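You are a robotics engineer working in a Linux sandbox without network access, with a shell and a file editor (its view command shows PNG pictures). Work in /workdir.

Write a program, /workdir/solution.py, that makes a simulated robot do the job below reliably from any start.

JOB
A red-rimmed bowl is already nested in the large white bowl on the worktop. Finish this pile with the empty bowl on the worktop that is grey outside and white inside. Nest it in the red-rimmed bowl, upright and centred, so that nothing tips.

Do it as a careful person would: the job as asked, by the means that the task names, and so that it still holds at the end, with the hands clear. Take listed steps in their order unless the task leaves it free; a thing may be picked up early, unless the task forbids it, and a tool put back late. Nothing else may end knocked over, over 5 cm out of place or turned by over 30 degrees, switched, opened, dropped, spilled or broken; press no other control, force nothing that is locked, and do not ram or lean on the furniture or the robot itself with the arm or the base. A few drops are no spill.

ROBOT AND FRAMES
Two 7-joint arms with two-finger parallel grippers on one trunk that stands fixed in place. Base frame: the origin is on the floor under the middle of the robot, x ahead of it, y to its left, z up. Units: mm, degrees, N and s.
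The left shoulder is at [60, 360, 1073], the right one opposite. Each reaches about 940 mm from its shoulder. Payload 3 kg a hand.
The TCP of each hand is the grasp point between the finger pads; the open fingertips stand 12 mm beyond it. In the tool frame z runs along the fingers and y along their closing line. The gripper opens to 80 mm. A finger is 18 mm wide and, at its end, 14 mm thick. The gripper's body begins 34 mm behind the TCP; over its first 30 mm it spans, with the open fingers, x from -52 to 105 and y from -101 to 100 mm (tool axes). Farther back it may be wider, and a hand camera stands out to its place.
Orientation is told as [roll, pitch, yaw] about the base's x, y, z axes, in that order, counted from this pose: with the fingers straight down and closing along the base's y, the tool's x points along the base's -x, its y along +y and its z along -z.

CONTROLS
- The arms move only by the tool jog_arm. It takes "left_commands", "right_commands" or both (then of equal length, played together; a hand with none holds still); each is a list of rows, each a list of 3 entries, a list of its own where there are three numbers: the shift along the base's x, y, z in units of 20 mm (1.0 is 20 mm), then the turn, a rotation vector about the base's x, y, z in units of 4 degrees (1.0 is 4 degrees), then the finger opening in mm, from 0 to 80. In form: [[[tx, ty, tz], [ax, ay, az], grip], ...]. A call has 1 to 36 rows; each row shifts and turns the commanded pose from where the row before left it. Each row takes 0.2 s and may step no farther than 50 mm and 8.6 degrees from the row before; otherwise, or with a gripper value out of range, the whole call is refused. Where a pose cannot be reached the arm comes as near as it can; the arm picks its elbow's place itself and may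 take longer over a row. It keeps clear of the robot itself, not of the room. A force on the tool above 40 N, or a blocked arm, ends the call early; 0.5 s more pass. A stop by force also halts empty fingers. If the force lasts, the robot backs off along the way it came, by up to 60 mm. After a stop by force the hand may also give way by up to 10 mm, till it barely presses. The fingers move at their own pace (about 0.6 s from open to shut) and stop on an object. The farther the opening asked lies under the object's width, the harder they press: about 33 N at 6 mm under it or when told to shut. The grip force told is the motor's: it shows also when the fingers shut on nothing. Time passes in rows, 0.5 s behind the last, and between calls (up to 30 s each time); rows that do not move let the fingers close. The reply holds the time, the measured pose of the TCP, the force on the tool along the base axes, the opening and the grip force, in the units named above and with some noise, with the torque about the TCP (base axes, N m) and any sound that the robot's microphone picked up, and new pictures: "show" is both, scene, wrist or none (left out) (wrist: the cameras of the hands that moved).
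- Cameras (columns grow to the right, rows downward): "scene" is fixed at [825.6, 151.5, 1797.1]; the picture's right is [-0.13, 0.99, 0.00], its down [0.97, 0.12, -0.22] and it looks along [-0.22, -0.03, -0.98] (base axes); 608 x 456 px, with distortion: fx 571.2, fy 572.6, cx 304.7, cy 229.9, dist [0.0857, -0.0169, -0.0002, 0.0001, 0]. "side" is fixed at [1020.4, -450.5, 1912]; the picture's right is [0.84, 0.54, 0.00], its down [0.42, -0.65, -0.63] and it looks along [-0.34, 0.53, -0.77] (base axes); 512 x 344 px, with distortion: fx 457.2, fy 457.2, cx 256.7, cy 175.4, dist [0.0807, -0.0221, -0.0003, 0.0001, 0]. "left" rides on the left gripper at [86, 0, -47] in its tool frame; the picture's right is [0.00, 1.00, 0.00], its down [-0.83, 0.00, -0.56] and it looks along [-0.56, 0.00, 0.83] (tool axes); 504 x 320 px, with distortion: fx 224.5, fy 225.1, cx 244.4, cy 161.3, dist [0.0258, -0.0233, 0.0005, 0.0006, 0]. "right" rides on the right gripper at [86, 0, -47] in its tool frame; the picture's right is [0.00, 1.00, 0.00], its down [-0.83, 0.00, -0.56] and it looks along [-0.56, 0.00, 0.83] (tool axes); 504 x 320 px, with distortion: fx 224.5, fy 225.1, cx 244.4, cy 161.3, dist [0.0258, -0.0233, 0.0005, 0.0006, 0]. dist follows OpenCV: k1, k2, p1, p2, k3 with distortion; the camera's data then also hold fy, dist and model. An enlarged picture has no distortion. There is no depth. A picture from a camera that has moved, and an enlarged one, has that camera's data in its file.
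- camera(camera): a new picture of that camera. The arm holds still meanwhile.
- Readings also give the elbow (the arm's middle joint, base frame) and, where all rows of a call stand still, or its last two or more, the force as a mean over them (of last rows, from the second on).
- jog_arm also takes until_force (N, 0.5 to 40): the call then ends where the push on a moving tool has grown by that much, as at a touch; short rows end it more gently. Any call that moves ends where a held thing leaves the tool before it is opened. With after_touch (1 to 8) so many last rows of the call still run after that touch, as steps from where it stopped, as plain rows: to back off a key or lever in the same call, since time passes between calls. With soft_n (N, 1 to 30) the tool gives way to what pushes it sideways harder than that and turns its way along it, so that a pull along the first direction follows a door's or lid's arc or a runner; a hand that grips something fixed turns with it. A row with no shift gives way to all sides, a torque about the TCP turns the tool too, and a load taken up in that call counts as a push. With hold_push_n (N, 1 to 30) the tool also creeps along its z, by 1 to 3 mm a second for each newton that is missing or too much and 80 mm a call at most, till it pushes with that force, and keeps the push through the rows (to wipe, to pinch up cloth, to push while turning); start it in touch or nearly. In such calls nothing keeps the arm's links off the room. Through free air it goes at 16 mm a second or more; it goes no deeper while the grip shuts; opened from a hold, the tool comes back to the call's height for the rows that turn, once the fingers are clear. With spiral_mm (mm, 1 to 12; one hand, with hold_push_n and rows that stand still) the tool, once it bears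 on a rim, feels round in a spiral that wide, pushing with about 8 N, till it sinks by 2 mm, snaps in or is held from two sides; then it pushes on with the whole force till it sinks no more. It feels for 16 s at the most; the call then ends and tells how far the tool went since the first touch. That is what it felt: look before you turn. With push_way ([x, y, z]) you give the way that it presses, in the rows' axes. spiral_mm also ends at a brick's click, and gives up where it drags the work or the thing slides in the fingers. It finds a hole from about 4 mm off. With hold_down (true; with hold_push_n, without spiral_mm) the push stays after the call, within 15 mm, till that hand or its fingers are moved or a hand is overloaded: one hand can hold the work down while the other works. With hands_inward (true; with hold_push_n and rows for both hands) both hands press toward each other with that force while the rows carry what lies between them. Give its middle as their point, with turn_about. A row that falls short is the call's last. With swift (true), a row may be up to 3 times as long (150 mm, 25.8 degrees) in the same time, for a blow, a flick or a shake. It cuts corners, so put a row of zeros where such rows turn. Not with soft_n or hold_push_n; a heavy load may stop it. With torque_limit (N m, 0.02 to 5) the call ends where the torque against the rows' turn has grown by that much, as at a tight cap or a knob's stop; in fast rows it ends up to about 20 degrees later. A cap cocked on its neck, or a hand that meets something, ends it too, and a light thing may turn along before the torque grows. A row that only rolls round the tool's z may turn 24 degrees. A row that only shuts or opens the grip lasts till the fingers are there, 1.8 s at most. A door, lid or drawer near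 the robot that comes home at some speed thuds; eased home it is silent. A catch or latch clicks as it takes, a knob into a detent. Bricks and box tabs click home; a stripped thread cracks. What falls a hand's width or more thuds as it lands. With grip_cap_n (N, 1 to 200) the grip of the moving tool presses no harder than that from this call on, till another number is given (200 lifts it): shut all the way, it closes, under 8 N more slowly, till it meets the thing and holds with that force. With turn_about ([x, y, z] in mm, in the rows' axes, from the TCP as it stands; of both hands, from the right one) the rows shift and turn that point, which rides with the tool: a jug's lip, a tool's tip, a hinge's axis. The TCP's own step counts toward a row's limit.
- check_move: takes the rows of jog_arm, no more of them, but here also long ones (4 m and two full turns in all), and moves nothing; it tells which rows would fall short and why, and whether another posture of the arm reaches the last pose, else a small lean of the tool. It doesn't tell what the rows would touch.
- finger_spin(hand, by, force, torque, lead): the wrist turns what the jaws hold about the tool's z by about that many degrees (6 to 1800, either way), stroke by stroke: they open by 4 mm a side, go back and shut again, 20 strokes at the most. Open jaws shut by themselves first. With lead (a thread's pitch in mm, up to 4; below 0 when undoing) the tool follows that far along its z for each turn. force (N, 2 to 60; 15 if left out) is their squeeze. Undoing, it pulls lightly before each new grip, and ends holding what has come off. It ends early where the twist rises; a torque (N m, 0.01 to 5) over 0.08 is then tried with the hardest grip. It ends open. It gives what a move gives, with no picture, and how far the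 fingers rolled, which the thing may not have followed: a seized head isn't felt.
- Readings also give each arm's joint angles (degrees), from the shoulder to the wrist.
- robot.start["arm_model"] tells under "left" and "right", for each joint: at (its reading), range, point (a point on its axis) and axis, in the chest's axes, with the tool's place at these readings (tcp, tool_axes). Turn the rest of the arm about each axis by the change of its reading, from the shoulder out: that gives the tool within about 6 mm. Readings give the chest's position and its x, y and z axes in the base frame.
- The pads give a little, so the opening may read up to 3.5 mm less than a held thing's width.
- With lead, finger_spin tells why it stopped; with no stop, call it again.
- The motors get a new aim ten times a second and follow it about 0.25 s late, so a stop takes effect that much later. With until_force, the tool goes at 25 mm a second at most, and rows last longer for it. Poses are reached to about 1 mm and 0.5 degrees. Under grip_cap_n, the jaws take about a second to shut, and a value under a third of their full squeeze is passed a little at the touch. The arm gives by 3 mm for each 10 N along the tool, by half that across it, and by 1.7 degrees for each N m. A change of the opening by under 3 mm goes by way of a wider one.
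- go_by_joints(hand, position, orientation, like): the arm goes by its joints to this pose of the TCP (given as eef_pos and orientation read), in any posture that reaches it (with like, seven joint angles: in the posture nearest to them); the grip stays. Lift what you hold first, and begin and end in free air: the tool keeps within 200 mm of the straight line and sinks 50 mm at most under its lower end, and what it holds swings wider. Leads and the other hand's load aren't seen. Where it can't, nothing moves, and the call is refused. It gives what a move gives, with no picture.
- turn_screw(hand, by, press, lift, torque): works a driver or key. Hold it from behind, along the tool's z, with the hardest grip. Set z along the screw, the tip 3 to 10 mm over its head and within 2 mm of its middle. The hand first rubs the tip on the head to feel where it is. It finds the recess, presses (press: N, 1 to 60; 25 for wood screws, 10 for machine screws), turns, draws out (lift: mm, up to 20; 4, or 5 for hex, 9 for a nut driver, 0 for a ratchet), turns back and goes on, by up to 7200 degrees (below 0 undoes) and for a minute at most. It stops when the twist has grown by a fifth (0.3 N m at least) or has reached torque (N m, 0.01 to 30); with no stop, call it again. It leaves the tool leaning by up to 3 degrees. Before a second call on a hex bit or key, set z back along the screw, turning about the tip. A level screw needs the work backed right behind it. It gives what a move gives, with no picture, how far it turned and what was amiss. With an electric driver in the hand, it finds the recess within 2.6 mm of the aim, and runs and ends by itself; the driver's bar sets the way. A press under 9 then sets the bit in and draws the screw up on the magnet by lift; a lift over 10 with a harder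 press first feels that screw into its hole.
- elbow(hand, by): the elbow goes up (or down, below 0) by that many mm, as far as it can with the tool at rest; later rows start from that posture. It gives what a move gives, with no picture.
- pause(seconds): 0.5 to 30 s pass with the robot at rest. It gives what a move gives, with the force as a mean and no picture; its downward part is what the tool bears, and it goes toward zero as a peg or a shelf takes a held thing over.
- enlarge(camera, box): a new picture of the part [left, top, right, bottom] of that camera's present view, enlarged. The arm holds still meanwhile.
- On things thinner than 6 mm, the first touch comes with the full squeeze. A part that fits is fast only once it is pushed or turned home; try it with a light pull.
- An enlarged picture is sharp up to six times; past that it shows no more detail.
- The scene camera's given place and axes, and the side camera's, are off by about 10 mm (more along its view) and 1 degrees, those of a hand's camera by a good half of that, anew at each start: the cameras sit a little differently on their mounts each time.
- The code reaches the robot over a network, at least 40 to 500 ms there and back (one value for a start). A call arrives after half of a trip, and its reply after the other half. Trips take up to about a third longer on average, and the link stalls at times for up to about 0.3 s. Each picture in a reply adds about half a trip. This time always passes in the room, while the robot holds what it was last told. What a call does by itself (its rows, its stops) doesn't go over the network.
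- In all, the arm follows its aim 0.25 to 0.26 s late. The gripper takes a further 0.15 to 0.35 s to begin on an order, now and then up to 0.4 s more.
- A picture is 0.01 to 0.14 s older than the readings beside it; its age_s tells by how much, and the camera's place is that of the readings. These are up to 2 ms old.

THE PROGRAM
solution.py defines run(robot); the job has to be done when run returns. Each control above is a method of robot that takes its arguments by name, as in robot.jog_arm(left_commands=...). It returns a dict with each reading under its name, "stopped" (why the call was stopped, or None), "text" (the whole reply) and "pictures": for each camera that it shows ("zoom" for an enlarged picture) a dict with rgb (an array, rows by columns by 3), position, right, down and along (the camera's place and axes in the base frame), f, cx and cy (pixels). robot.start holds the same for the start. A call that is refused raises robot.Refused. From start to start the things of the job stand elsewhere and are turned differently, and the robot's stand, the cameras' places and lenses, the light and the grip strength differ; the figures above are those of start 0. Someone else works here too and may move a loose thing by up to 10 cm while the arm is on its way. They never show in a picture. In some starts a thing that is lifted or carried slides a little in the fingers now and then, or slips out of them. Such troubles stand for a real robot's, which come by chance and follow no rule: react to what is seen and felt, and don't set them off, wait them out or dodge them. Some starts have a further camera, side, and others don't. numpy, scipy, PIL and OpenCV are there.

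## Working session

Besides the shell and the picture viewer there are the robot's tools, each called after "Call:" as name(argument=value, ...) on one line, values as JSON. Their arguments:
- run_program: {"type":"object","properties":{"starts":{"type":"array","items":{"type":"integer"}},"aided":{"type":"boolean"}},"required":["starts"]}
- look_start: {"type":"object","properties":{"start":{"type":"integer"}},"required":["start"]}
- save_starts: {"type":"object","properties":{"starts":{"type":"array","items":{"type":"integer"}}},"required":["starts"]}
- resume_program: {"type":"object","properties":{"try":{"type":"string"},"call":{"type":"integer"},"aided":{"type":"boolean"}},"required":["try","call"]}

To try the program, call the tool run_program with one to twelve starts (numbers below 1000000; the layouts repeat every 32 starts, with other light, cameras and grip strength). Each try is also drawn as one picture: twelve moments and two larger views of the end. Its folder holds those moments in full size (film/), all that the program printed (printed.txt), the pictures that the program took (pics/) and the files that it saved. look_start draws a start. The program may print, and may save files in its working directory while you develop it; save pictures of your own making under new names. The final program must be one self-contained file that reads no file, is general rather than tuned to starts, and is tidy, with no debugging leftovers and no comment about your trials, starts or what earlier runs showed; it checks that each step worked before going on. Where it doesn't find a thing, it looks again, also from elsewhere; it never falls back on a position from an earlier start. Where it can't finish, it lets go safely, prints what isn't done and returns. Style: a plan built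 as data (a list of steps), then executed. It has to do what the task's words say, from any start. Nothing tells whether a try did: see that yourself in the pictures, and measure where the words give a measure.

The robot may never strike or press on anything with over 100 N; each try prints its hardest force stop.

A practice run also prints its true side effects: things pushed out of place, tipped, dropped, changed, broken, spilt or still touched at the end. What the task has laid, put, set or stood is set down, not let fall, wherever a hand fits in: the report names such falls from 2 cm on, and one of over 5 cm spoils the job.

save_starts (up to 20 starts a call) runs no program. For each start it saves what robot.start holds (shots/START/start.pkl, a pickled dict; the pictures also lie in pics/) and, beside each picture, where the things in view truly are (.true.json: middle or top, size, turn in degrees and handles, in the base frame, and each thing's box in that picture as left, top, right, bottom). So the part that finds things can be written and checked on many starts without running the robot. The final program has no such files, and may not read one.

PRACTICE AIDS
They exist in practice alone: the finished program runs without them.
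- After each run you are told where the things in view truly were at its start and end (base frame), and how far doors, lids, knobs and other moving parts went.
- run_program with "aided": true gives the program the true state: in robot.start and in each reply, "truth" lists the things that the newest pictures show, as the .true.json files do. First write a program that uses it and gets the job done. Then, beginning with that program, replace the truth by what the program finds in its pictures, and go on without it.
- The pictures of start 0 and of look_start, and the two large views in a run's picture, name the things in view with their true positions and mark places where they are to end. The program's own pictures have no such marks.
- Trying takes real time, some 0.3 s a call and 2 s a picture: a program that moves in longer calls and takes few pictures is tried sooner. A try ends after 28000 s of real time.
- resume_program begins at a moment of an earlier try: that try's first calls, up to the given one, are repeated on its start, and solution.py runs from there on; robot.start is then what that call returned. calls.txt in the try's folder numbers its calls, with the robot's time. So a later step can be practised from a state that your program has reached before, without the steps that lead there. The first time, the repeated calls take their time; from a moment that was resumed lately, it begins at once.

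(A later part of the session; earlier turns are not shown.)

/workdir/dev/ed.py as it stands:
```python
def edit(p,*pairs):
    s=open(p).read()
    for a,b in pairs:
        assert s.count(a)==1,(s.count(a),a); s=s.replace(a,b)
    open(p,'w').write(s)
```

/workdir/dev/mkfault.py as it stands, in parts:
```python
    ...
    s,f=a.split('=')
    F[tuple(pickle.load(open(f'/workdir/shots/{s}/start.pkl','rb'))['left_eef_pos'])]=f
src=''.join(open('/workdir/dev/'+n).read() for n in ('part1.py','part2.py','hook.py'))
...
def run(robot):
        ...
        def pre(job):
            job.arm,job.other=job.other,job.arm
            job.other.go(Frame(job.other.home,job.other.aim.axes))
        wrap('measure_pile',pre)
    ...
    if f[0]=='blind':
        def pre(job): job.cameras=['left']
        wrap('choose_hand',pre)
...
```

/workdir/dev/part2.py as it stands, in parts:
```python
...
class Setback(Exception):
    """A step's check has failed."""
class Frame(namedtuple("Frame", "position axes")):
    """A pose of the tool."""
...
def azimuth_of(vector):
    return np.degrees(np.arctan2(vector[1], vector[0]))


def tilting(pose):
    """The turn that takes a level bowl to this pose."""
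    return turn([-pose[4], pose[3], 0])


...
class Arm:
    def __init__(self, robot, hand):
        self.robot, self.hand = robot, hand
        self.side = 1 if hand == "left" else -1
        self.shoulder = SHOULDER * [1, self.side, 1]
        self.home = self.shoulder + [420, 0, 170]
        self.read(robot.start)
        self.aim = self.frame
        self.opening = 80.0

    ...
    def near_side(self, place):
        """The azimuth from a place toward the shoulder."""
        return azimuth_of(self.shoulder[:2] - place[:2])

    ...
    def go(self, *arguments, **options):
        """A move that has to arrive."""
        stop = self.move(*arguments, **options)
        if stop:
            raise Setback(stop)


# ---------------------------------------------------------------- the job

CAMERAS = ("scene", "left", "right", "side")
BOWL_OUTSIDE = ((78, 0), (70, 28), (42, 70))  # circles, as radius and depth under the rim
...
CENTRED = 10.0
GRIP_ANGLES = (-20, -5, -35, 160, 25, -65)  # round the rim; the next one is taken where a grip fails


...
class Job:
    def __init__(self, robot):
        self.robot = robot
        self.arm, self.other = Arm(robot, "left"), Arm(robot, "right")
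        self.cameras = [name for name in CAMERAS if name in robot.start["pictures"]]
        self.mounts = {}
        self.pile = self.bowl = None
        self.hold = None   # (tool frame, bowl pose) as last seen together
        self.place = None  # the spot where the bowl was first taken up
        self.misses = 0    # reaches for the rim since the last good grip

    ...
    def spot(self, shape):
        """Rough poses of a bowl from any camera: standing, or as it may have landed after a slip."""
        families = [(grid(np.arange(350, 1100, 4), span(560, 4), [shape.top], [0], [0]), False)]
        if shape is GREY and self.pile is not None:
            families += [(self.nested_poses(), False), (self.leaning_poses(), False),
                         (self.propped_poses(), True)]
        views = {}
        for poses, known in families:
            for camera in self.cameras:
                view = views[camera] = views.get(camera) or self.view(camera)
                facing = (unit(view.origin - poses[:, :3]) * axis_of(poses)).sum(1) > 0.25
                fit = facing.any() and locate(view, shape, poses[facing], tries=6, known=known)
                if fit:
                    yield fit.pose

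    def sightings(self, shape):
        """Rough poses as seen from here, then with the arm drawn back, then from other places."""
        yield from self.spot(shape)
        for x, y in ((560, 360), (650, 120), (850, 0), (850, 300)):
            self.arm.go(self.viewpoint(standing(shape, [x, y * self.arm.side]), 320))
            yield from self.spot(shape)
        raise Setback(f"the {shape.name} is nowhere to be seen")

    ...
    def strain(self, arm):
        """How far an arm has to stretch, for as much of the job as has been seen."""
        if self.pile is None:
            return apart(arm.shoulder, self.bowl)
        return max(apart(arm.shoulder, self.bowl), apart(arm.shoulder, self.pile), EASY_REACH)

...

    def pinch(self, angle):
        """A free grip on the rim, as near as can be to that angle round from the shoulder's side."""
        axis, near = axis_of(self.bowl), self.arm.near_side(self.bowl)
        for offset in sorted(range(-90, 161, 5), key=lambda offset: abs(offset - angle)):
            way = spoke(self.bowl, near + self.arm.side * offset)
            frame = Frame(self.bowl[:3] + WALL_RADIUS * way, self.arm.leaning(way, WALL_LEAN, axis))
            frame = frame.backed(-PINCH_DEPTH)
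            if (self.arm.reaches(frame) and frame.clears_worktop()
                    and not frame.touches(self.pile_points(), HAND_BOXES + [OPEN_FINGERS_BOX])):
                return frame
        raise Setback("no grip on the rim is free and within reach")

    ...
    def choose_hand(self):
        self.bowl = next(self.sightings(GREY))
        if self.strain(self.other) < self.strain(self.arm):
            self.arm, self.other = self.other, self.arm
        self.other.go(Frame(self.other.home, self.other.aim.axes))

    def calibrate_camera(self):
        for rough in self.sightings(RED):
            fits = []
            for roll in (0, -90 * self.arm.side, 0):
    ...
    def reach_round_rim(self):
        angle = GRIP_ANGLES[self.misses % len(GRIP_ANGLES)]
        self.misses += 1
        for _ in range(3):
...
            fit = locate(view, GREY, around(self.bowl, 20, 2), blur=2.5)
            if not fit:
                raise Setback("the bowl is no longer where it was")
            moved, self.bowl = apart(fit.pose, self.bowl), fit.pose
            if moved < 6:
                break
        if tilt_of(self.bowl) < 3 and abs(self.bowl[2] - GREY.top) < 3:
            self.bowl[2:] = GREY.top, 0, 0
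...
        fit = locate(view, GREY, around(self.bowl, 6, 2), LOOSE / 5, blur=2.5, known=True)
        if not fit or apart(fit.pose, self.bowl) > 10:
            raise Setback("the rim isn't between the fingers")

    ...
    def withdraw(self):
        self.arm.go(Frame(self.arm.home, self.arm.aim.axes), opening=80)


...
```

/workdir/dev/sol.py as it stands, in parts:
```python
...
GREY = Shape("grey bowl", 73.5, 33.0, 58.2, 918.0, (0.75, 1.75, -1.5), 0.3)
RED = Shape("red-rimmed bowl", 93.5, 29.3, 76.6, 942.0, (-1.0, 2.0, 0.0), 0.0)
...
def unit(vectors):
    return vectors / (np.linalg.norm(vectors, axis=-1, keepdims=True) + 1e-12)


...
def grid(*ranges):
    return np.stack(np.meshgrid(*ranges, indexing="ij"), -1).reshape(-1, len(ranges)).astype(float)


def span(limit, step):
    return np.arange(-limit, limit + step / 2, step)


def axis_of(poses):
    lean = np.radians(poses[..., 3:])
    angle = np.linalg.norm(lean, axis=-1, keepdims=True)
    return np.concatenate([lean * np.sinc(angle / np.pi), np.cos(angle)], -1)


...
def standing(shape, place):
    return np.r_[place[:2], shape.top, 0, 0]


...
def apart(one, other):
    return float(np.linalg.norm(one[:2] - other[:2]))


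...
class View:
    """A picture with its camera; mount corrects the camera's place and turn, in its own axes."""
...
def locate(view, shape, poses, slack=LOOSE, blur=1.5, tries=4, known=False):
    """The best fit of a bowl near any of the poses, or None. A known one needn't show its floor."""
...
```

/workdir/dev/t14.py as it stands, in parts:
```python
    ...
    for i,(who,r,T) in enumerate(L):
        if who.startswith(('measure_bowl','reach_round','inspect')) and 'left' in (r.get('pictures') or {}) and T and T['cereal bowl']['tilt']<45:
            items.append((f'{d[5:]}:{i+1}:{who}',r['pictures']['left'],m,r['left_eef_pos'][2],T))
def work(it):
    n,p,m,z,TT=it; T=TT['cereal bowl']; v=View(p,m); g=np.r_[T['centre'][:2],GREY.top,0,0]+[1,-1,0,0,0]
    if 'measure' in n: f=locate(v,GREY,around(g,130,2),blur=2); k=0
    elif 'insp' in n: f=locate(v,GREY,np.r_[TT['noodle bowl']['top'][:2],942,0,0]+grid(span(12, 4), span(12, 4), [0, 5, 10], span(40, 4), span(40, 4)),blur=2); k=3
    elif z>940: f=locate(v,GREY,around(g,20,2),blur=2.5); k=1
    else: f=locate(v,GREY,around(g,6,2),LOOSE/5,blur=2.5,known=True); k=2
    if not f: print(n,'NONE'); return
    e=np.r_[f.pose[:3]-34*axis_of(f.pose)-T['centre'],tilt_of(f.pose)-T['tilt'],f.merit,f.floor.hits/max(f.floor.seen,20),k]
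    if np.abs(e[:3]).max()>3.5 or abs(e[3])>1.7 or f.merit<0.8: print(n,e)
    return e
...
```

```bash
cd /workdir && python - <<'EOF'
import sys; sys.path.insert(0,'dev')
from ed import edit
edit('dev/part2.py',
('grid(np.arange(350, 1100, 4), span(560, 4), [shape.top], [0], [0])','grid(np.arange(300, 1100, 4), span(900, 4), [shape.top], [0], [0])'),
('''GRIP_ANGLES = (-20, -5, -35, 160, 25, -65)  # round the rim; the next one is taken where a grip fails
''','''GRIP_VARIATIONS = (0, 15, -15, 180, 45, -45)  # round the rim; the next one is taken where a grip fails
'''),
('''        angle = GRIP_ANGLES[self.misses % len(GRIP_ANGLES)]
''','''        angle = self.grip_angle() + GRIP_VARIATIONS[self.misses % len(GRIP_VARIATIONS)]
'''),
('''    def pinch(self, angle):
''','''    def grip_angle(self):
        """A bowl that slips falls to its gripped side: that is to face neither the pile nor the robot."""
        spot = (self.bowl if self.place is None else self.place)[:2]
        away = azimuth_of(spot - self.pile[:2])
        away += 20 * np.sign(wrapped(away - azimuth_of(-spot)))
        return np.clip(self.arm.side * wrapped(away - self.arm.near_side(spot)), -20, 90)

    def pinch(self, angle):
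'''),
('''def tilting(pose):
''','''def wrapped(angle):
    return (angle + 180) % 360 - 180


def tilting(pose):
'''),
('''        self.home = self.shoulder + [420, 0, 170]
''',''),
('''        if stop:
            raise Setback(stop)

''','''        if stop:
            raise Setback(stop)

    def park(self):
        self.go(Frame(self.shoulder + [420, 0, 170], self.aim.axes), opening=80)

'''),
('''        self.bowl = next(self.sightings(GREY))
        if self.strain(self.other) < self.strain(self.arm):
            self.arm, self.other = self.other, self.arm
        self.other.go(Frame(self.other.home, self.other.aim.axes))
''','''        try:
            self.bowl = next(self.sightings(GREY))
        except Setback:
            self.arm, self.other = self.other, self.arm
            self.bowl = next(self.sightings(GREY))
        self.arm, self.other = sorted((self.arm, self.other), key=self.strain)
        self.other.park()
'''),
('''        self.arm.go(Frame(self.arm.home, self.arm.aim.axes), opening=80)
''','''        self.arm.park()
'''),
('''        """Rough poses as seen from here, then with the arm drawn back, then from other places."""
        yield from self.spot(shape)
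        for x, y in ((560, 360), (650, 120), (850, 0), (850, 300)):
''','''        """Rough poses as seen from here, then with the hand over other parts of its reach."""
        yield from self.spot(shape)
        self.other.park()
        for x, y in ((560, 360), (650, 120), (850, 0), (850, 300), (650, 560)):
'''),
)
edit('dev/mkfault.py',("job.other.go(Frame(job.other.home,job.other.aim.axes))","job.other.park()"),
("def pre(job): job.cameras=['left']","def pre(job): job.cameras=f[1:] or ['left']"))
EOF
cat dev/part1.py dev/part2.py > dev/sol.py
cat > dev/t19.py <<'EOF'
import sys,pickle,json,glob,time; sys.path.insert(0,'dev')
from sol import *
from multiprocessing import Pool
np.set_printoptions(precision=0,suppress=True)
def work(s):
    st=pickle.load(open(f'shots/{s}/start.pkl','rb')); T={}
    for f in glob.glob(f'shots/{s}/pics/*.true.json'):
        j=json.load(open(f))
        for t in (j if isinstance(j,list) else j.get('things',j)): T.setdefault(t['name'],{}).update(t)
    tr={GREY:np.array(T['cereal bowl']['centre']),RED:np.array(T['noodle bowl'].get('top') or T['noodle bowl']['centre'])}
    out=[]; t0=time.process_time()
    for shape in (GREY,RED):
        P=grid(np.arange(300,1100,4),span(900,4),[shape.top],[0],[0])
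        for c in CAMERAS:
            if c not in st['pictures']: continue
            v=View(st['pictures'][c]); fac=(unit(v.origin-P[:,:3])*axis_of(P)).sum(1)>.25
            f=locate(v,shape,P[fac],tries=6)
            out.append(c[:2]+':'+('-' if not f else 'ok' if apart(f.pose,tr[shape])<55 else f'FALSE{f.pose}'))
        out.append('|')
    class R: start=st
    j=Job(R); j.bowl=standing(GREY,tr[GREY]); j.pile=standing(RED,tr[RED]); j.arm,j.other=sorted((j.arm,j.other),key=lambda a:apart(a.shoulder,j.bowl))
    return f'{s} '+' '.join(out)+f' angle {j.grip_angle():.0f} {time.process_time()-t0:.0f}s'
with Pool(3) as p:
    for l in p.imap(work,list(range(32))+[60,92,124]): print(l)
EOF
OMP_NUM_THREADS=1 python -u dev/t19.py
```

```text
0 sc:ok le:ok ri:ok si:ok | sc:ok le:ok ri:ok si:ok | angle -20 9s
1 sc:ok le:ok ri:ok si:ok | sc:ok le:ok ri:ok si:ok | angle -20 9s
2 sc:ok le:ok ri:- si:ok | sc:ok le:ok ri:ok si:ok | angle -20 10s
3 sc:ok le:ok ri:ok si:ok | sc:ok le:ok ri:ok si:ok | angle -20 9s
4 sc:ok le:ok ri:- si:ok | sc:ok le:ok ri:ok si:ok | angle -20 9s
5 sc:ok le:ok ri:ok si:ok | sc:ok le:ok ri:ok si:ok | angle -20 9s
6 sc:ok le:ok ri:ok si:ok | sc:ok le:ok ri:ok si:ok | angle -20 9s
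7 sc:ok le:ok ri:ok si:ok | sc:ok le:ok ri:- si:ok | angle -20 9s
8 sc:ok le:ok ri:ok si:ok | sc:ok le:ok ri:ok si:ok | angle -20 9s
9 sc:ok le:ok ri:ok si:ok | sc:ok le:ok ri:ok si:ok | angle -20 9s
10 sc:ok le:ok ri:- si:ok | sc:ok le:ok ri:ok si:ok | angle -20 9s
11 sc:ok le:ok ri:ok si:ok | sc:ok le:ok ri:ok si:ok | angle -20 9s
12 sc:ok le:ok ri:ok si:ok | sc:ok le:ok ri:ok si:ok | angle -20 9s
13 sc:ok le:ok ri:ok si:ok | sc:ok le:ok ri:ok si:ok | angle -20 9s
14 sc:ok le:ok ri:ok si:ok | sc:ok le:ok ri:ok si:ok | angle -20 9s
15 sc:ok le:ok ri:ok si:ok | sc:ok le:ok ri:ok si:ok | angle -20 9s
16 sc:ok le:ok ri:ok si:ok | sc:ok le:ok ri:ok si:ok | angle -20 9s
17 sc:ok le:ok ri:ok si:ok | sc:ok le:ok ri:ok si:ok | angle -20 9s
18 sc:ok le:ok ri:ok si:- | sc:ok le:- ri:ok si:ok | angle -20 9s
19 sc:ok le:ok ri:ok si:ok | sc:ok le:ok ri:ok si:ok | angle -20 9s
20 sc:ok le:ok ri:- si:ok | sc:ok le:- ri:ok si:ok | angle -20 9s
21 sc:ok le:ok ri:ok si:ok | sc:ok le:ok ri:ok si:ok | angle -20 8s
22 sc:ok le:ok ri:ok si:ok | sc:ok le:ok ri:ok si:ok | angle -20 9s
23 sc:ok le:ok ri:- si:ok | sc:ok le:ok ri:- si:ok | angle -20 8s
24 sc:- le:ok ri:ok si:- | sc:ok le:- ri:ok si:ok | angle -20 9s
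25 sc:ok le:- ri:ok si:ok | sc:ok le:ok ri:ok si:ok | angle -20 9s
26 sc:ok le:ok ri:ok si:ok | sc:ok le:ok ri:ok si:ok | angle -20 9s
27 sc:ok le:ok ri:ok si:ok | sc:ok le:ok ri:ok si:ok | angle -20 9s
28 sc:ok le:ok ri:ok si:ok | sc:ok le:ok ri:ok si:ok | angle 90 9s
29 sc:ok le:ok ri:ok si:ok | sc:ok le:ok ri:ok si:- | angle -20 9s
30 sc:ok le:ok ri:ok si:ok | sc:ok le:ok ri:ok si:ok | angle -20 9s
31 sc:ok le:ok ri:ok si:ok | sc:ok le:ok ri:ok si:ok | angle -20 9s
60 sc:ok le:ok ri:ok si:- | sc:ok le:- ri:ok si:ok | angle 90 8s
92 sc:ok le:ok ri:ok si:ok | sc:ok le:- ri:ok si:ok | angle 90 8s
124 sc:ok le:ok ri:ok si:ok | sc:ok le:- ri:ok si:ok | angle 90 8s
```

```bash
cd /workdir && python dev/mkfault.py 28=drop:235:1035 60=none 92=blind:left 124=drop:120 22=drop:230:1035
```

```text
(no output)
```

Call:
run_program(starts=[28,60,92,124,22], aided=true)

```text
start 28: the program ran to its end; ended at 122 s after 42 calls; force stops 0; side effects: none; picture: runs/024_start28/film.png
truly, at the start (base frame, mm): cereal bowl middle [514.0, -325.0, 884.0], turned -115.0 degrees; noodle bowl top [580.0, -550.0, 865.0], turned -90.0 degrees; noodle bowl middle [580.0, -550.0, 899.0], turned -90.0 degrees; large white bowl middle [580.0, -550.0, 893.0], turned -90.0 degrees; dark red dishcloth middle [617.0, -82.0, 860.0], its own corners [[556.0, -17.0, 857.0], [555.0, -142.0, 857.0], [560.0, -145.0, 863.0], [559.0, -20.0, 863.0]], 52% lying open; domed steel lid middle [688.0, 102.0, 963.0], turned -90.0 degrees
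truly, at the end (base frame, mm): cereal bowl middle [576.0, -550.0, 910.0], turned 42.0 degrees; noodle bowl top [577.0, -548.0, 865.0], turned -92.0 degrees; teal chopper motor middle [512.0, 621.0, 1083.0], turned -152.0 degrees; cooker less key middle [553.0, 328.0, 910.0], slid to -0.0 (shut 0.0, open 2.0); cooker more key middle [553.0, 297.0, 910.0], slid to -0.0 (shut 0.0, open 2.0); cooker power key middle [553.0, 264.0, 910.0], slid to -0.0 (shut 0.0, open 2.0); teal chopper lid middle [531.0, 631.0, 992.0], turned -66.0 degrees; steel stock pot middle [755.0, 374.0, 1005.0], turned -90.0 degrees; noodle bowl middle [577.0, -548.0, 899.0], turned -92.0 degrees; large white bowl middle [579.0, -549.0, 893.0], turned -90.0 degrees; black induction cooker middle [707.0, 373.0, 880.0], turned -90.0 degrees; steel chopper bowl middle [531.0, 631.0, 916.0], turned -66.0 degrees; white chopper spindle middle [531.0, 631.0, 931.0], turned -90.0 degrees; domed steel lid middle [688.0, 102.0, 963.0], turned -90.0 degrees
truly, parts that move: cooker less key slides from 0 (shut) to 2 (open) mm: -0 at the start, -0 to -0 on the way, -0 at the end; cooker more key slides from 0 (shut) to 2 (open) mm: -0 at the start, -0 to -0 on the way, -0 at the end; cooker power key slides from 0 (shut) to 2 (open) mm: -0 at the start, -0 to -0 on the way, -0 at the end; top right drawer unit drawer slides from 0 (shut) to 495 (open) mm: 0 at the start, 0 to 0 on the way, 0 at the end; second right drawer unit drawer slides from 0 (shut) to 495 (open) mm: 0 at the start, 0 to 0 on the way, 0 at the end
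FAULT ['drop', '235', '1035']
Setback at 'carry it to the pile': the bowl has slipped out of the fingers
Nested: the grey bowl leans by 1.6 degrees and is 2.9 mm off the middle.

start 60: the program ran to its end; ended at 76 s after 22 calls; force stops 0; side effects: none; picture: runs/024_start60/film.png
truly, at the start (base frame, mm): cereal bowl middle [514.0, -325.0, 884.0], turned -115.0 degrees; noodle bowl top [580.0, -550.0, 865.0], turned -90.0 degrees; noodle bowl middle [580.0, -550.0, 899.0], turned -90.0 degrees; large white bowl middle [580.0, -550.0, 893.0], turned -90.0 degrees; domed steel lid middle [688.0, 102.0, 963.0], turned -90.0 degrees; dark red dishcloth middle [617.0, -82.0, 860.0], its own corners [[556.0, -18.0, 857.0], [555.0, -142.0, 857.0], [560.0, -145.0, 863.0], [559.0, -20.0, 863.0]], 52% lying open; shallow steel pan middle [688.0, 102.0, 896.0], turned -90.0 degrees; chopper cord middle [778.0, 128.0, 955.0]; cooker power key middle [553.0, 264.0, 910.0], slid to -0.0 (shut 0.0, open 2.0); dark steel tray middle [705.0, 31.0, 858.0], turned -90.0 degrees; soup spoon middle [560.0, -720.0, 859.0], turned -2.0 degrees; cooker more key middle [553.0, 297.0, 910.0], slid to -0.0 (shut 0.0, open 2.0)
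truly, at the end (base frame, mm): cereal bowl middle [575.0, -550.0, 909.0], turned -49.0 degrees; noodle bowl top [578.0, -550.0, 865.0], turned -90.0 degrees; cooker less key middle [553.0, 328.0, 910.0], slid to -0.0 (shut 0.0, open 2.0); cooker more key middle [553.0, 297.0, 910.0], slid to -0.0 (shut 0.0, open 2.0); cooker power key middle [553.0, 264.0, 910.0], slid to -0.0 (shut 0.0, open 2.0); steel stock pot middle [755.0, 374.0, 1005.0], turned -90.0 degrees; noodle bowl middle [578.0, -550.0, 899.0], turned -90.0 degrees; large white bowl middle [579.0, -549.0, 893.0], turned -90.0 degrees; black induction cooker middle [707.0, 373.0, 880.0], turned -90.0 degrees; steel chopper bowl middle [531.0, 631.0, 916.0], turned -66.0 degrees; domed steel lid middle [688.0, 102.0, 963.0], turned -90.0 degrees
truly, parts that move: cooker power key slides from 0 (shut) to 2 (open) mm: -0 at the start, -0 to -0 on the way, -0 at the end; cooker more key slides from 0 (shut) to 2 (open) mm: -0 at the start, -0 to -0 on the way, -0 at the end; cooker less key slides from 0 (shut) to 2 (open) mm: -0 at the start, -0 to -0 on the way, -0 at the end
FAULT ['none']
Nested: the grey bowl leans by 2.1 degrees and is 3.2 mm off the middle.

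start 92: the program ran to its end; ended at 54 s after 27 calls; force stops 0; side effects: none; picture: runs/024_start92/film.png
truly, at the start (base frame, mm): cereal bowl middle [514.0, -325.0, 884.0], turned -115.0 degrees; noodle bowl top [580.0, -550.0, 865.0], turned -90.0 degrees; domed steel lid middle [688.0, 102.0, 963.0], turned -90.0 degrees; chopper cord middle [778.0, 129.0, 955.0]; shallow steel pan middle [688.0, 102.0, 896.0], turned -90.0 degrees; dark red dishcloth middle [617.0, -82.0, 860.0], its own corners [[556.0, -17.0, 857.0], [555.0, -142.0, 857.0], [560.0, -145.0, 863.0], [559.0, -20.0, 863.0]], 52% lying open; noodle bowl middle [580.0, -550.0, 899.0], turned -90.0 degrees; dark steel tray middle [705.0, 31.0, 858.0], turned -90.0 degrees; large white bowl middle [580.0, -550.0, 893.0], turned -90.0 degrees; cooker power key middle [553.0, 264.0, 910.0], slid to -0.0 (shut 0.0, open 2.0)
truly, at the end (base frame, mm): cereal bowl middle [514.0, -325.0, 884.0], turned -115.0 degrees; noodle bowl top [580.0, -550.0, 865.0], turned -90.0 degrees; teal chopper motor middle [512.0, 621.0, 1083.0], turned -152.0 degrees; cooker less key middle [553.0, 328.0, 910.0], slid to -0.0 (shut 0.0, open 2.0); cooker more key middle [553.0, 297.0, 910.0], slid to -0.0 (shut 0.0, open 2.0); cooker power key middle [553.0, 264.0, 910.0], slid to -0.0 (shut 0.0, open 2.0); teal chopper lid middle [531.0, 631.0, 992.0], turned -66.0 degrees; steel stock pot middle [755.0, 374.0, 1005.0], turned -90.0 degrees; noodle bowl middle [580.0, -550.0, 899.0], turned -90.0 degrees; large white bowl middle [580.0, -550.0, 893.0], turned -90.0 degrees; black induction cooker middle [707.0, 373.0, 880.0], turned -90.0 degrees; steel chopper bowl middle [531.0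, 631.0, 916.0], turned -66.0 degrees; white chopper spindle middle [531.0, 631.0, 931.0], turned -90.0 degrees; domed steel lid middle [688.0, 102.0, 963.0], turned -90.0 degrees
truly, parts that move: cooker power key slides from 0 (shut) to 2 (open) mm: -0 at the start, -0 to -0 on the way, -0 at the end; cooker less key slides from 0 (shut) to 2 (open) mm: -0 at the start, -0 to -0 on the way, -0 at the end; cooker more key slides from 0 (shut) to 2 (open) mm: -0 at the start, -0 to -0 on the way, -0 at the end
FAULT ['blind', 'left']
Setback at 'calibrate its camera': the red-rimmed bowl is nowhere to be seen
Setback at 'calibrate its camera': the red-rimmed bowl is nowhere to be seen
Not done: calibrate its camera, measure the pile, measure the bowl, reach round the rim, grip the rim, lift the bowl, carry it to the pile, lower it into the pile, let go, level the bowl, withdraw

start 124: the program ran to its end; ended at 130 s after 40 calls; force stops 0; side effects: none; picture: runs/024_start124/film.png
truly, at the start (base frame, mm): cereal bowl middle [514.0, -325.0, 884.0], turned -115.0 degrees; noodle bowl top [580.0, -550.0, 865.0], turned -90.0 degrees; noodle bowl middle [580.0, -550.0, 899.0], turned -90.0 degrees; large white bowl middle [580.0, -550.0, 893.0], turned -90.0 degrees; domed steel lid middle [688.0, 102.0, 963.0], turned -90.0 degrees; dark red dishcloth middle [617.0, -82.0, 860.0], its own corners [[556.0, -18.0, 857.0], [555.0, -142.0, 857.0], [560.0, -145.0, 863.0], [559.0, -20.0, 863.0]], 52% lying open; chopper cord middle [778.0, 128.0, 955.0]; shallow steel pan middle [688.0, 102.0, 896.0], turned -90.0 degrees; dark steel tray middle [705.0, 31.0, 858.0], turned -90.0 degrees; soup spoon middle [560.0, -720.0, 859.0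], turned -2.0 degrees; cooker power key middle [553.0, 264.0, 910.0], slid to -0.0 (shut 0.0, open 2.0)
truly, at the end (base frame, mm): cereal bowl middle [576.0, -552.0, 909.0], turned 90.0 degrees; noodle bowl top [577.0, -550.0, 865.0], turned -91.0 degrees; teal chopper motor middle [512.0, 621.0, 1083.0], turned -152.0 degrees; cooker less key middle [553.0, 328.0, 910.0], slid to -0.0 (shut 0.0, open 2.0); cooker more key middle [553.0, 297.0, 910.0], slid to -0.0 (shut 0.0, open 2.0); cooker power key middle [553.0, 264.0, 910.0], slid to -0.0 (shut 0.0, open 2.0); teal chopper lid middle [531.0, 631.0, 992.0], turned -66.0 degrees; steel stock pot middle [755.0, 374.0, 1005.0], turned -90.0 degrees; noodle bowl middle [577.0, -550.0, 899.0], turned -91.0 degrees; large white bowl middle [578.0, -550.0, 893.0], turned -90.0 degrees; black induction cooker middle [707.0, 373.0, 880.0], turned -90.0 degrees; steel chopper bowl middle [531.0, 631.0, 916.0], turned -66.0 degrees; white chopper spindle middle [531.0, 631.0, 931.0], turned -90.0 degrees; domed steel lid middle [688.0, 102.0, 963.0], turned -90.0 degrees
truly, parts that move: cooker power key slides from 0 (shut) to 2 (open) mm: -0 at the start, -0 to -0 on the way, -0 at the end; cooker less key slides from 0 (shut) to 2 (open) mm: -0 at the start, -0 to -0 on the way, -0 at the end; cooker more key slides from 0 (shut) to 2 (open) mm: -0 at the start, -0 to -0 on the way, -0 at the end
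FAULT ['drop', '120']
Setback at 'carry it to the pile': the bowl has slipped out of the fingers
Nested: the grey bowl leans by 1.6 degrees and is 3.1 mm off the middle.

start 22: the program ran to its end; ended at 131 s after 43 calls; force stops 0; side effects: none; picture: runs/024_start22/film.png
truly, at the start (base frame, mm): cereal bowl middle [657.0, 178.0, 884.0], turned 148.0 degrees; noodle bowl top [870.0, 92.0, 865.0], turned -45.0 degrees; dark red dishcloth middle [565.0, 449.0, 860.0], its own corners [[476.0, 452.0, 857.0], [564.0, 363.0, 857.0], [569.0, 365.0, 863.0], [480.0, 452.0, 863.0]], 52% lying open; domed steel lid middle [485.0, 630.0, 963.0], turned -45.0 degrees
truly, at the end (base frame, mm): cereal bowl middle [865.0, 94.0, 909.0], turned -170.0 degrees; noodle bowl top [866.0, 94.0, 865.0], turned -45.0 degrees; domed steel lid middle [485.0, 630.0, 963.0], turned -45.0 degrees; dark red dishcloth middle [565.0, 449.0, 860.0], its own corners [[476.0, 452.0, 857.0], [564.0, 363.0, 857.0], [569.0, 365.0, 863.0], [480.0, 452.0, 863.0]], 52% lying open; shallow steel pan middle [485.0, 630.0, 896.0], turned -45.0 degrees
truly, parts that move: top right drawer unit drawer slides from 0 (shut) to 495 (open) mm: 0 at the start, 0 to 0 on the way, 0 at the end; second right drawer unit drawer slides from 0 (shut) to 495 (open) mm: 0 at the start, 0 to 0 on the way, 0 at the end
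FAULT ['drop', '230', '1035']
Setback at 'carry it to the pile': the bowl has slipped out of the fingers
Nested: the grey bowl leans by 0.8 degrees and is 1.5 mm off the middle.
```

```bash
cd /workdir && grep -c "'camera': 'left'" runs/024_start92/log.txt; grep "'camera'" runs/024_start92/log.txt | grep -vc left; cut -c1-200 runs/024_start60/log.txt | tail -28; for s in 28 124; do tail -1 runs/024_start$s/log.txt | cut -c1-200; done; python dev/mkfault.py 92=blind:right 25=blind:left; sed -n '/    # ---- holding/,$p' dev/part2.py
```

```text
13
0
      see grey 17161 [ 515.1 -324.9  916.9   -0.7   -1.0] 1.00 120/120 40/40
9 reach_round_rim t30 [ 508.0 -236.4  970.7] [-16.9  -0.9   4.4] F [-0.2 -0.1 -0.0] w 56.0  | [514.0, -325.0, 884.0] 0 [580.0, -550.0, 865.0] 0
      see grey 441 [ 514.5 -325.0  918.0    0.0    0.7] 0.97 116/120 34/35
10 reach_round_rim t34 [ 508.8 -255.0  915.0] [-18.1   0.1   4.3] F [0.4 0.1 0.1] w 56.0  | [514.0, -325.0, 884.0] 0 [580.0, -550.0, 865.0] 0
      see grey 49 [ 514.9 -325.1  918.0    0.1    0.5] 0.91 82/94 20/20
11 grip_rim t37 [ 508.9 -254.9  914.6] [-17.9   0.1   4.4] F [ 0.5 -0.1  0.1] w 3.0  | [513.0, -326.0, 884.0] 0 [580.0, -550.0, 865.0] 0
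      see grey 1 [ 514.1 -325.8  918.2   -0.3    0.7] 0.89 78/93 20/20
      see grey 8316 [ 514.2 -325.8  918.1   -0.3    0.8] 0.89 79/93 20/20
12 lift_bowl t40 [ 507.7 -254.7  926.1] [-17.7   0.1   4.3] F [ 0.1  0.2 -4.2] w 3.0  | [512.0, -326.0, 896.0] 0 [580.0, -550.0, 865.0] 0
13 lift_bowl t43 [ 507.3 -254.1 1031.6] [-17.7   0.1   4.3] F [ 0.2 -0.3 -3.1] w 3.0  | [511.0, -325.0, 1001.0] 0 [580.0, -550.0, 865.0] 0
      see grey 1 [ 511.5 -324.4 1035.5   -0.1    0.2] 0.90 79/92 20/20
14 carry_to_pile t47 [ 466.4 -401.2 1059.7] [-17.4   0.4  84.8] F [ 0.5 -0.2 -3.2] w 3.0  | [537.0, -409.0, 1029.0] 0 [580.0, -550.0, 865.0] 0
15 carry_to_pile t49 [ 487.1 -518.3 1060.9] [-17.6   0.3  70.6] F [-0.3  0.0 -3.1] w 3.0  | [553.0, -543.0, 1030.0] 0 [580.0, -550.0, 865.0] 0
      see grey 1 [ 552.4 -543.9 1065.1    0.3    0.3] 0.86 73/92 20/20
      see grey 8316 [ 552.5 -543.8 1065.0    0.2    0.2] 0.86 73/92 20/20
      see red- 12321 [ 580.1 -550.3  942.2   -0.1    0.0] 0.97 62/62 32/34
16 lower_bowl t56 [ 512.6 -528.5  969.0] [-17.4   0.0  71.6] F [ 0.1 -0.3 -3.4] w 3.0  | [579.0, -552.0, 938.0] 1 [580.0, -550.0, 865.0] 0
      see grey 1 [ 578.8 -552.6  972.5    0.2   -0.1] 0.87 74/92 21/21
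      see grey 8316 [ 578.7 -552.6  972.5    0.2   -0.0] 0.87 75/92 21/21
17 lower_bowl t60 [ 515.0 -528.9  955.1] [-17.4   0.0  71.6] F [ 0.1  0.1 -3.3] w 3.0  | [582.0, -552.0, 924.0] 1 [580.0, -550.0, 865.0] 0
18 lower_bowl t64 [ 515.0 -527.9  943.5] [-17.5   0.0  71.6] F [ 0.8 -0.1 -2.4] w 3.0 : the force on the tool ch | [582.0, -551.0, 913.0] 0 [580.0, -550.0, 865.0] 0
      see grey 1 [ 581.1 -552.4  947.8   -0.1    0.1] 0.95 84/91 21/21
19 let_go t66 [ 515.4 -527.9  944.2] [-17.5   0.0  71.6] F [ 1.1 -0.2  1.0] w 8.2  | [580.0, -552.0, 912.0] 2 [579.0, -550.0, 865.0] 0
20 let_go t70 [ 504.6 -524.6  978.0] [-17.5   0.0  71.6] F [ 0.3 -0.1 -0.1] w 8.4  | [575.0, -550.0, 909.0] 3 [578.0, -550.0, 865.0] 0
21 look_into_pile<inspect t72 [ 482.3 -542.3 1052.6] [-18.0  -0.2  69.8] F [ 0.3 -0.1  0.2] w 8.4  | [575.0, -550.0, 909.0] 3 [578.0, -550.0, 865.0] 0
      see red- 12321 [ 578.0 -549.9  941.9   -0.1    0.1] 0.74 118/120 15/40
      see grey 64827 [ 574.9 -550.6  944.6    2.1    0.1] 1.00 120/120 40/40
22 park<withdraw t76 [ 477.1 -359.3 1243.7] [-18.2   0.2  69.8] F [-0.2  0.1  0.1] w 79.3  | [575.0, -550.0, 909.0] 3 [578.0, -550.0, 865.0] 0
42 park<withdraw t122 [ 478.4 -358.9 1243.5] [-18.1   0.1  69.7] F [-0.1  0.0 -0.2] w 80.1  | [576.0, -550.0, 910.0] 2 [577.0, -548.0, 865.0] 0
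40 park<withdraw t130 [ 479.7 -359.2 1244.4] [-18.0   0.0  69.7] F [0.1 0.0 0.2] w 80.2  | [576.0, -552.0, 909.0] 2 [577.0, -550.0, 865.0] 0
    # ---- holding

    def strain(self, arm):
        """How far an arm has to stretch, for as much of the job as has been seen."""
        if self.pile is None:
            return apart(arm.shoulder, self.bowl)
        return max(apart(arm.shoulder, self.bowl), apart(arm.shoulder, self.pile), EASY_REACH)

    def is_holding(self):
        return self.hold is not None and self.arm.opening == 0 and self.arm.width > WALL_WIDTHS[0]

    def check_hold(self, view):
        """See how the bowl sits in the fingers now, and mask it in the view."""
        frame = self.arm.frame
        self.bowl = self.held_at(frame)
        if not self.is_holding():
            raise Setback("the bowl has slipped out of the fingers")
        fit = locate_held(view, frame, self.bowl)
        if not fit:
            raise Setback("can't see how the bowl sits in the fingers")
        self.bowl = fit.pose
        self.hold = (frame, fit.pose)
        view.cover(np.vstack([ring(fit.pose, *circle) for circle in BOWL_OUTSIDE]))

    def droop(self):
        """How far the held bowl has sagged from lying flat between the pads."""
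        frame, bowl = self.hold
        _, across, along = -axis_of(bowl) @ frame.axes
        return np.degrees(np.arctan2(-self.arm.side * across, along)) - WALL_LEAN

    def levelled(self, middle):
        """The tool frame that holds the bowl's rim there, as level as the hold and the reach allow."""
        frame, bowl = self.hold
        sag = max(self.droop() - FIRM_DROOP, 0)
        righting = tilting(bowl).T @ turn(sag * self.arm.side * frame.axes[:, 0])
        offset = righting @ (frame.position - bowl[:3])
        spin = self.arm.near_side(middle) - azimuth_of(offset)
        for tip, extra in grid(range(0, 13, 2), outward_from_zero(70, 10)):
            change = turn((spin + extra) * UP)
            target = Frame(middle + change @ offset, change @ righting @ frame.axes)
            target = target.twisted([-tip * self.arm.side, 0, 0])
            if self.arm.reaches(target) and not target.touches(self.pile_points(), HAND_BOXES):
                return target
        raise Setback("the hand can't set the bowl down there as it is held")

    def seated(self):
        """The tool frame as the bowl comes to rest in the pile."""
        return self.levelled(np.r_[self.pile[:2], SEAT + 5])

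    def held_at(self, frame):
        """The pose of the held bowl with the tool in that frame."""
        return self.hold[0].carry(self.hold[1], frame)

    def over_pile(self, height):
        """The tool frame on the slanting way down into the pile, with the grey rim at that height."""
        rise = height - (SEAT + 5)
        toward_arm = heading(self.arm.near_side(self.pile))
        return self.seated().shifted(rise * UP + 0.3 * max(rise - 25, 0) * toward_arm)

    def grip_angle(self):
        """A bowl that slips falls to its gripped side: that is to face neither the pile nor the robot."""
        spot = (self.bowl if self.place is None else self.place)[:2]
        away = azimuth_of(spot - self.pile[:2])
        away += 20 * np.sign(wrapped(away - azimuth_of(-spot)))
        return np.clip(self.arm.side * wrapped(away - self.arm.near_side(spot)), -20, 90)

    def pinch(self, angle):
        """A free grip on the rim, as near as can be to that angle round from the shoulder's side."""
        axis, near = axis_of(self.bowl), self.arm.near_side(self.bowl)
        for offset in sorted(range(-90, 161, 5), key=lambda offset: abs(offset - angle)):
            way = spoke(self.bowl, near + self.arm.side * offset)
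            frame = Frame(self.bowl[:3] + WALL_RADIUS * way, self.arm.leaning(way, WALL_LEAN, axis))
            frame = frame.backed(-PINCH_DEPTH)
            if (self.arm.reaches(frame) and frame.clears_worktop()
                    and not frame.touches(self.pile_points(), HAND_BOXES + [OPEN_FINGERS_BOX])):
                return frame
        raise Setback("no grip on the rim is free and within reach")

    def rise(self):
        """Draw the empty fingers out the way they went in, and up over everything."""
        if self.arm.frame.position[2] < TRAVEL_HEIGHT - 10:
            self.arm.move(self.arm.aim.backed(40), pace=8, rest=0)
            self.arm.move(self.arm.aim.shifted(max(TRAVEL_HEIGHT - self.arm.aim.position[2], 0) * UP), rest=0)

    def free_hand(self):
        """After a setback: put a bowl that is still held back on its spot, and get clear."""
        arm = self.arm
        if self.is_holding():
            down = self.levelled(self.place)
            if apart(self.bowl, self.place) > 40:
                arm.move(arm.aim.shifted((CARRY_HEIGHT - self.bowl[2]) * UP), pace=20)
                arm.move(down.shifted((CARRY_HEIGHT - self.place[2]) * UP), pace=20)
            if arm.frame.position[2] > down.position[2] + 40:
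                arm.move(down.shifted(40 * UP), pace=15)
            if arm.frame.position[2] > down.position[2] + 4 and self.is_holding():
                arm.move(down.shifted(-4 * UP), pace=2, until_force=2.5)
            arm.move(opening=40)
        self.hold = None
        self.rise()

    # ---- levelling

    def push_frames(self):
        """Where a fingertip meets a high part of the nested rim, and where that part is level."""
        high = np.degrees(np.arctan2(-self.bowl[4], -self.bowl[3]))
        for offset in outward_from_zero(70, 10):
            start = self.bowl[:3] + WALL_RADIUS * spoke(self.bowl, high + offset)
            end = np.r_[self.pile[:2], SEAT] + WALL_RADIUS * heading(high + offset)
            way = heading(self.arm.near_side(end))
            for lean, roll, edge in ((12, 0, 6), (20, 0, 6), (28, 0, 6), (25, 90, 3), (40, 90, 3)):
                axes = self.arm.leaning(way, lean)
                tip = FINGERTIP * axes[:, 2] - edge * self.arm.side * axes[:, 1]
                first = Frame(start - tip, axes).twisted([0, 0, roll * self.arm.side])
                last = first.shifted(end - start)
                if (self.arm.reaches(first) and self.arm.reaches(last)
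                        and not first.touches(ring(self.bowl, GREY.rim), HAND_BOXES)
                        and not last.touches(self.pile_points(), HAND_BOXES)):
                    return first, last
        return None

    def inspect(self):
        """Measure the pile and the grey bowl in it."""
        view = self.look_into_pile()
        bowl = locate(view, GREY, self.nested_poses(), blur=2)
        if not bowl:
            raise Setback("the grey bowl isn't in the pile")
        self.bowl = bowl.pose

    # ---- the steps

    def choose_hand(self):
        try:
            self.bowl = next(self.sightings(GREY))
        except Setback:
            self.arm, self.other = self.other, self.arm
            self.bowl = next(self.sightings(GREY))
        self.arm, self.other = sorted((self.arm, self.other), key=self.strain)
        self.other.park()

    def calibrate_camera(self):
        for rough in self.sightings(RED):
            fits = []
            for roll in (0, -90 * self.arm.side, 0):
                rough = standing(RED, rough)
                view = self.look_from(self.viewpoint(rough).twisted([0, 0, roll]), opening=56)
                fits.append(locate(view, RED, around(rough, 40 if fits else 120, 3, rise=16), blur=2))
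                if not fits[-1]:
                    break
                rough = fits[-1].pose
            if all(fits) and apart(fits[0].pose, fits[2].pose) < 4:
                self.mounts[self.arm.hand], self.pile = calibrate(fits[1:])
                return "choose the hand" if self.strain(self.other) < self.strain(self.arm) - 15 else None

    def measure_pile(self):
        self.look_into_pile()

    def measure_bowl(self):
        for rough in chain([standing(GREY, self.bowl)], self.sightings(GREY)):
            view = self.look_from(self.viewpoint(rough), opening=56)
            fit = (locate(view, GREY, around(standing(GREY, rough), 130, 2), blur=2)
                   or locate(view, GREY, around(rough, 45, 3, rise=36), blur=2, known=tilt_of(rough) > 10))
            if fit:
                self.bowl = fit.pose
                return "level the bowl" if self.is_nested() else None

    def reach_round_rim(self):
        angle = self.grip_angle() + GRIP_VARIATIONS[self.misses % len(GRIP_VARIATIONS)]
        self.misses += 1
        for _ in range(3):
            view = self.look_from(self.pinch(angle).backed(60), opening=56)
            fit = locate(view, GREY, around(self.bowl, 20, 2), blur=2.5)
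            if not fit:
                raise Setback("the bowl is no longer where it was")
            moved, self.bowl = apart(fit.pose, self.bowl), fit.pose
            if moved < 6:
                break
        if tilt_of(self.bowl) < 3 and abs(self.bowl[2] - GREY.top) < 3:
            self.bowl[2:] = GREY.top, 0, 0
        view = self.look_from(self.pinch(angle), pace=5, until_force=6)
        fit = locate(view, GREY, around(self.bowl, 6, 2), LOOSE / 5, blur=2.5, known=True)
        if not fit or apart(fit.pose, self.bowl) > 10:
            raise Setback("the rim isn't between the fingers")

    def grip_rim(self):
        if self.place is None:
            self.place = self.bowl[:3]
        self.hold = (self.arm.aim, self.bowl)
        self.seated()  # fails where this grip can't reach into the pile
        view = self.look_from(self.arm.aim, opening=0)
        if not WALL_WIDTHS[0] < self.arm.width < WALL_WIDTHS[1]:
            raise Setback(f"the fingers shut to {self.arm.width} mm, not flat on the wall")
        self.check_hold(view)
        self.misses = 0

    def lift_bowl(self):
        """A bowl that has strayed may be near the worktop's edge: it goes up from its first spot."""
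        here, spot = self.beside_pile(self.bowl), self.beside_pile(self.place)
        self.arm.go(self.arm.aim.shifted(np.r_[here - self.bowl[:2], 12]), pace=6, rest=0)
        gap = min(apart(point, self.pile) for point in np.linspace(here, spot))
        if apart(here, spot) > 20 and gap > min(apart(here, self.pile), SIDE_BY_SIDE) - 5:
            self.arm.go(self.arm.aim.shifted(np.r_[spot - here, 35]), pace=15, rest=0)
        rest = LIFT_HEIGHT + tilt_of(self.bowl) / 4 - self.held_at(self.arm.aim)[2]
        self.check_hold(self.look_from(self.arm.aim.shifted(rest * UP), pace=20))
        if self.droop() > 1.5 * FIRM_DROOP:
            raise Setback("the bowl hangs by its edge")

    def carry_to_pile(self):
        before_rim = self.pile[:2] + 150 * unit(self.bowl[:2] - self.pile[:2])
        self.arm.go(self.levelled(np.r_[before_rim, CARRY_HEIGHT]), pace=25, rest=0)
        for _ in range(4):
            view = self.look_from(self.over_pile(CARRY_HEIGHT), pace=25)
            self.check_hold(view)
            fit = locate(view, RED, around(self.pile, 110, 2), STANDING, blur=2)
            seen = fit.pose if fit else next(self.spot(RED), None)
            if seen is None:
                break
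            moved, self.pile = apart(seen, self.pile), standing(RED, seen)
            if fit and moved < 6 and tilt_of(self.bowl - self.held_at(self.seated())) < 6:
                return
        raise Setback("the pile isn't under the bowl")

    def lower_bowl(self):
        view = self.look_from(self.over_pile(SEAT + 32), pace=5, until_force=6)
        self.check_hold(view)
        if not has_red_rim(view, self.pile):
            raise Setback("the pile isn't under the bowl")
        seat = self.seated()
        seat = seat.shifted(np.r_[1.5 * unit(self.pile[:2] - seat.position[:2]), 0])
        self.arm.go(seat.shifted(12 * UP), pace=5)
        self.arm.move(seat.shifted(-4 * UP), pace=1, until_force=3, show="wrist")
        self.check_hold(self.view(self.arm.hand, self.arm.reply))
        if self.bowl[2] > self.held_at(self.seated())[2] + 10 or apart(self.bowl, self.pile) > CENTRED:
            raise Setback("the bowl hasn't come down into the pile")

    def let_go(self):
        held = self.arm.width
        self.arm.move(opening=held + 6)
        if self.arm.width < held + 2:
            raise Setback("the fingers haven't opened")
        self.arm.move(self.arm.aim.backed(35), pace=3, rest=0)

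    def level_bowl(self):
        self.inspect()
        for _ in range(5):
            frames = self.push_frames() if tilt_of(self.bowl) > LEVEL else None
            if not frames:
                break
            first, last = frames
            self.arm.go(first.backed(80), opening=0, rest=0)
            self.arm.go(first.backed(8), pace=15)
            self.arm.move(last, pace=1.5, until_force=6)
            self.rise()
            self.inspect()
        if tilt_of(self.bowl) > UPRIGHT or apart(self.bowl, self.pile) > CENTRED or not self.is_nested():
            raise Setback(f"the bowl leans by {tilt_of(self.bowl):.0f} degrees "
                          f"and is {apart(self.bowl, self.pile):.0f} mm off the middle")

    def withdraw(self):
        self.arm.park()


# action checks its own result and may name a step to skip to; after a setback the plan goes on
# at back_to, until the step has failed that many times.
Step = namedtuple("Step", "name action back_to tries")
PLAN = [
    Step("choose the hand", Job.choose_hand, "choose the hand", 2),
    Step("calibrate its camera", Job.calibrate_camera, "calibrate its camera", 2),
    Step("measure the pile", Job.measure_pile, "measure the pile", 2),
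    Step("measure the bowl", Job.measure_bowl, "measure the pile", 2),
    Step("reach round the rim", Job.reach_round_rim, "measure the bowl", 6),
    Step("grip the rim", Job.grip_rim, "measure the bowl", 5),
    Step("lift the bowl", Job.lift_bowl, "measure the bowl", 9),
    Step("carry it to the pile", Job.carry_to_pile, "measure the pile", 7),
    Step("lower it into the pile", Job.lower_bowl, "measure the pile", 5),
    Step("let go", Job.let_go, "measure the pile", 2),
    Step("level the bowl", Job.level_bowl, "measure the pile", 2),
    Step("withdraw", Job.withdraw, "withdraw", 2),
]


def run(robot):
    job = Job(robot)
    names = [step.name for step in PLAN]
    failures = Counter()
    index = 0
    while index < len(PLAN):
        step = PLAN[index]
        try:
            skip_to = step.action(job)
            index = names.index(skip_to) if skip_to else index + 1
        except (Setback, robot.Refused) as trouble:
            print(f"Setback at '{step.name}': {trouble}")
            failures[step.name] += 1
            index = names.index(step.back_to)
            with suppress(Setback, robot.Refused):
                job.free_hand()
            if failures[step.name] >= step.tries:
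                with suppress(Setback, robot.Refused):
                    job.withdraw()
                print("Not done: " + ", ".join(names[names.index(step.name):]))
                return
    print(f"Nested: the grey bowl leans by {tilt_of(job.bowl):.1f} degrees "
          f"and is {apart(job.bowl, job.pile):.1f} mm off the middle.")
```

Call:
run_program(starts=[92,25], aided=true)

```text
start 92: the program ran to its end; ended at 68 s after 22 calls; force stops 0; side effects: none; picture: runs/025_start92/film.png
truly, at the start (base frame, mm): cereal bowl middle [514.0, -325.0, 884.0], turned -115.0 degrees; noodle bowl top [580.0, -550.0, 865.0], turned -90.0 degrees; domed steel lid middle [688.0, 102.0, 963.0], turned -90.0 degrees; chopper cord middle [778.0, 129.0, 955.0]; shallow steel pan middle [688.0, 102.0, 896.0], turned -90.0 degrees; dark red dishcloth middle [617.0, -82.0, 860.0], its own corners [[556.0, -17.0, 857.0], [555.0, -142.0, 857.0], [560.0, -145.0, 863.0], [559.0, -20.0, 863.0]], 52% lying open; noodle bowl middle [580.0, -550.0, 899.0], turned -90.0 degrees; dark steel tray middle [705.0, 31.0, 858.0], turned -90.0 degrees; large white bowl middle [580.0, -550.0, 893.0], turned -90.0 degrees; cooker power key middle [553.0, 264.0, 910.0], slid to -0.0 (shut 0.0, open 2.0)
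truly, at the end (base frame, mm): cereal bowl middle [575.0, -548.0, 908.0], turned -49.0 degrees; noodle bowl top [577.0, -549.0, 865.0], turned -89.0 degrees; teal chopper motor middle [512.0, 621.0, 1083.0], turned -152.0 degrees; cooker less key middle [553.0, 328.0, 910.0], slid to -0.0 (shut 0.0, open 2.0); cooker more key middle [553.0, 297.0, 910.0], slid to -0.0 (shut 0.0, open 2.0); cooker power key middle [553.0, 264.0, 910.0], slid to -0.0 (shut 0.0, open 2.0); teal chopper lid middle [531.0, 631.0, 992.0], turned -66.0 degrees; steel stock pot middle [755.0, 374.0, 1005.0], turned -90.0 degrees; noodle bowl middle [577.0, -549.0, 899.0], turned -89.0 degrees; large white bowl middle [578.0, -549.0, 893.0], turned -90.0 degrees; black induction cooker middle [707.0, 373.0, 880.0], turned -90.0 degrees; steel chopper bowl middle [531.0, 631.0, 916.0], turned -66.0 degrees; white chopper spindle middle [531.0, 631.0, 931.0], turned -90.0 degrees; domed steel lid middle [688.0, 102.0, 963.0], turned -90.0 degrees
truly, parts that move: cooker power key slides from 0 (shut) to 2 (open) mm: -0 at the start, -0 to -0 on the way, -0 at the end; cooker less key slides from 0 (shut) to 2 (open) mm: -0 at the start, -0 to -0 on the way, -0 at the end; cooker more key slides from 0 (shut) to 2 (open) mm: -0 at the start, -0 to -0 on the way, -0 at the end
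FAULT ['blind', 'right']
Nested: the grey bowl leans by 1.0 degrees and is 2.4 mm off the middle.

start 25: the program ran to its end; ended at 83 s after 25 calls; force stops 0; side effects: none; picture: runs/025_start25/film.png
truly, at the start (base frame, mm): cereal bowl middle [596.0, 138.0, 884.0], turned -123.0 degrees; noodle bowl top [870.0, 22.0, 865.0], turned -45.0 degrees; dark red dishcloth middle [565.0, 379.0, 860.0], its own corners [[476.0, 381.0, 857.0], [564.0, 292.0, 857.0], [569.0, 294.0, 863.0], [480.0, 381.0, 863.0]], 52% lying open; domed steel lid middle [485.0, 559.0, 963.0], turned -45.0 degrees; dark steel tray middle [547.0, 521.0, 858.0], turned -45.0 degrees; shallow steel pan middle [485.0, 559.0, 896.0], turned -45.0 degrees; chopper cord middle [530.0, 642.0, 955.0]
truly, at the end (base frame, mm): cereal bowl middle [868.0, 21.0, 908.0], turned -105.0 degrees; noodle bowl top [867.0, 22.0, 865.0], turned -45.0 degrees; domed steel lid middle [485.0, 559.0, 963.0], turned -45.0 degrees; dark red dishcloth middle [565.0, 379.0, 860.0], its own corners [[476.0, 381.0, 857.0], [564.0, 292.0, 857.0], [569.0, 294.0, 863.0], [480.0, 381.0, 863.0]], 52% lying open; chopper cord middle [530.0, 642.0, 955.0]; shallow steel pan middle [485.0, 559.0, 896.0], turned -45.0 degrees; dark steel tray middle [547.0, 521.0, 858.0], turned -45.0 degrees
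truly, parts that move: top right drawer unit drawer slides from 0 (shut) to 495 (open) mm: 0 at the start, 0 to 0 on the way, 0 at the end; second right drawer unit drawer slides from 0 (shut) to 495 (open) mm: 0 at the start, 0 to 0 on the way, 0 at the end
FAULT ['blind', 'left']
Nested: the grey bowl leans by 1.7 degrees and is 0.4 mm off the middle.
```

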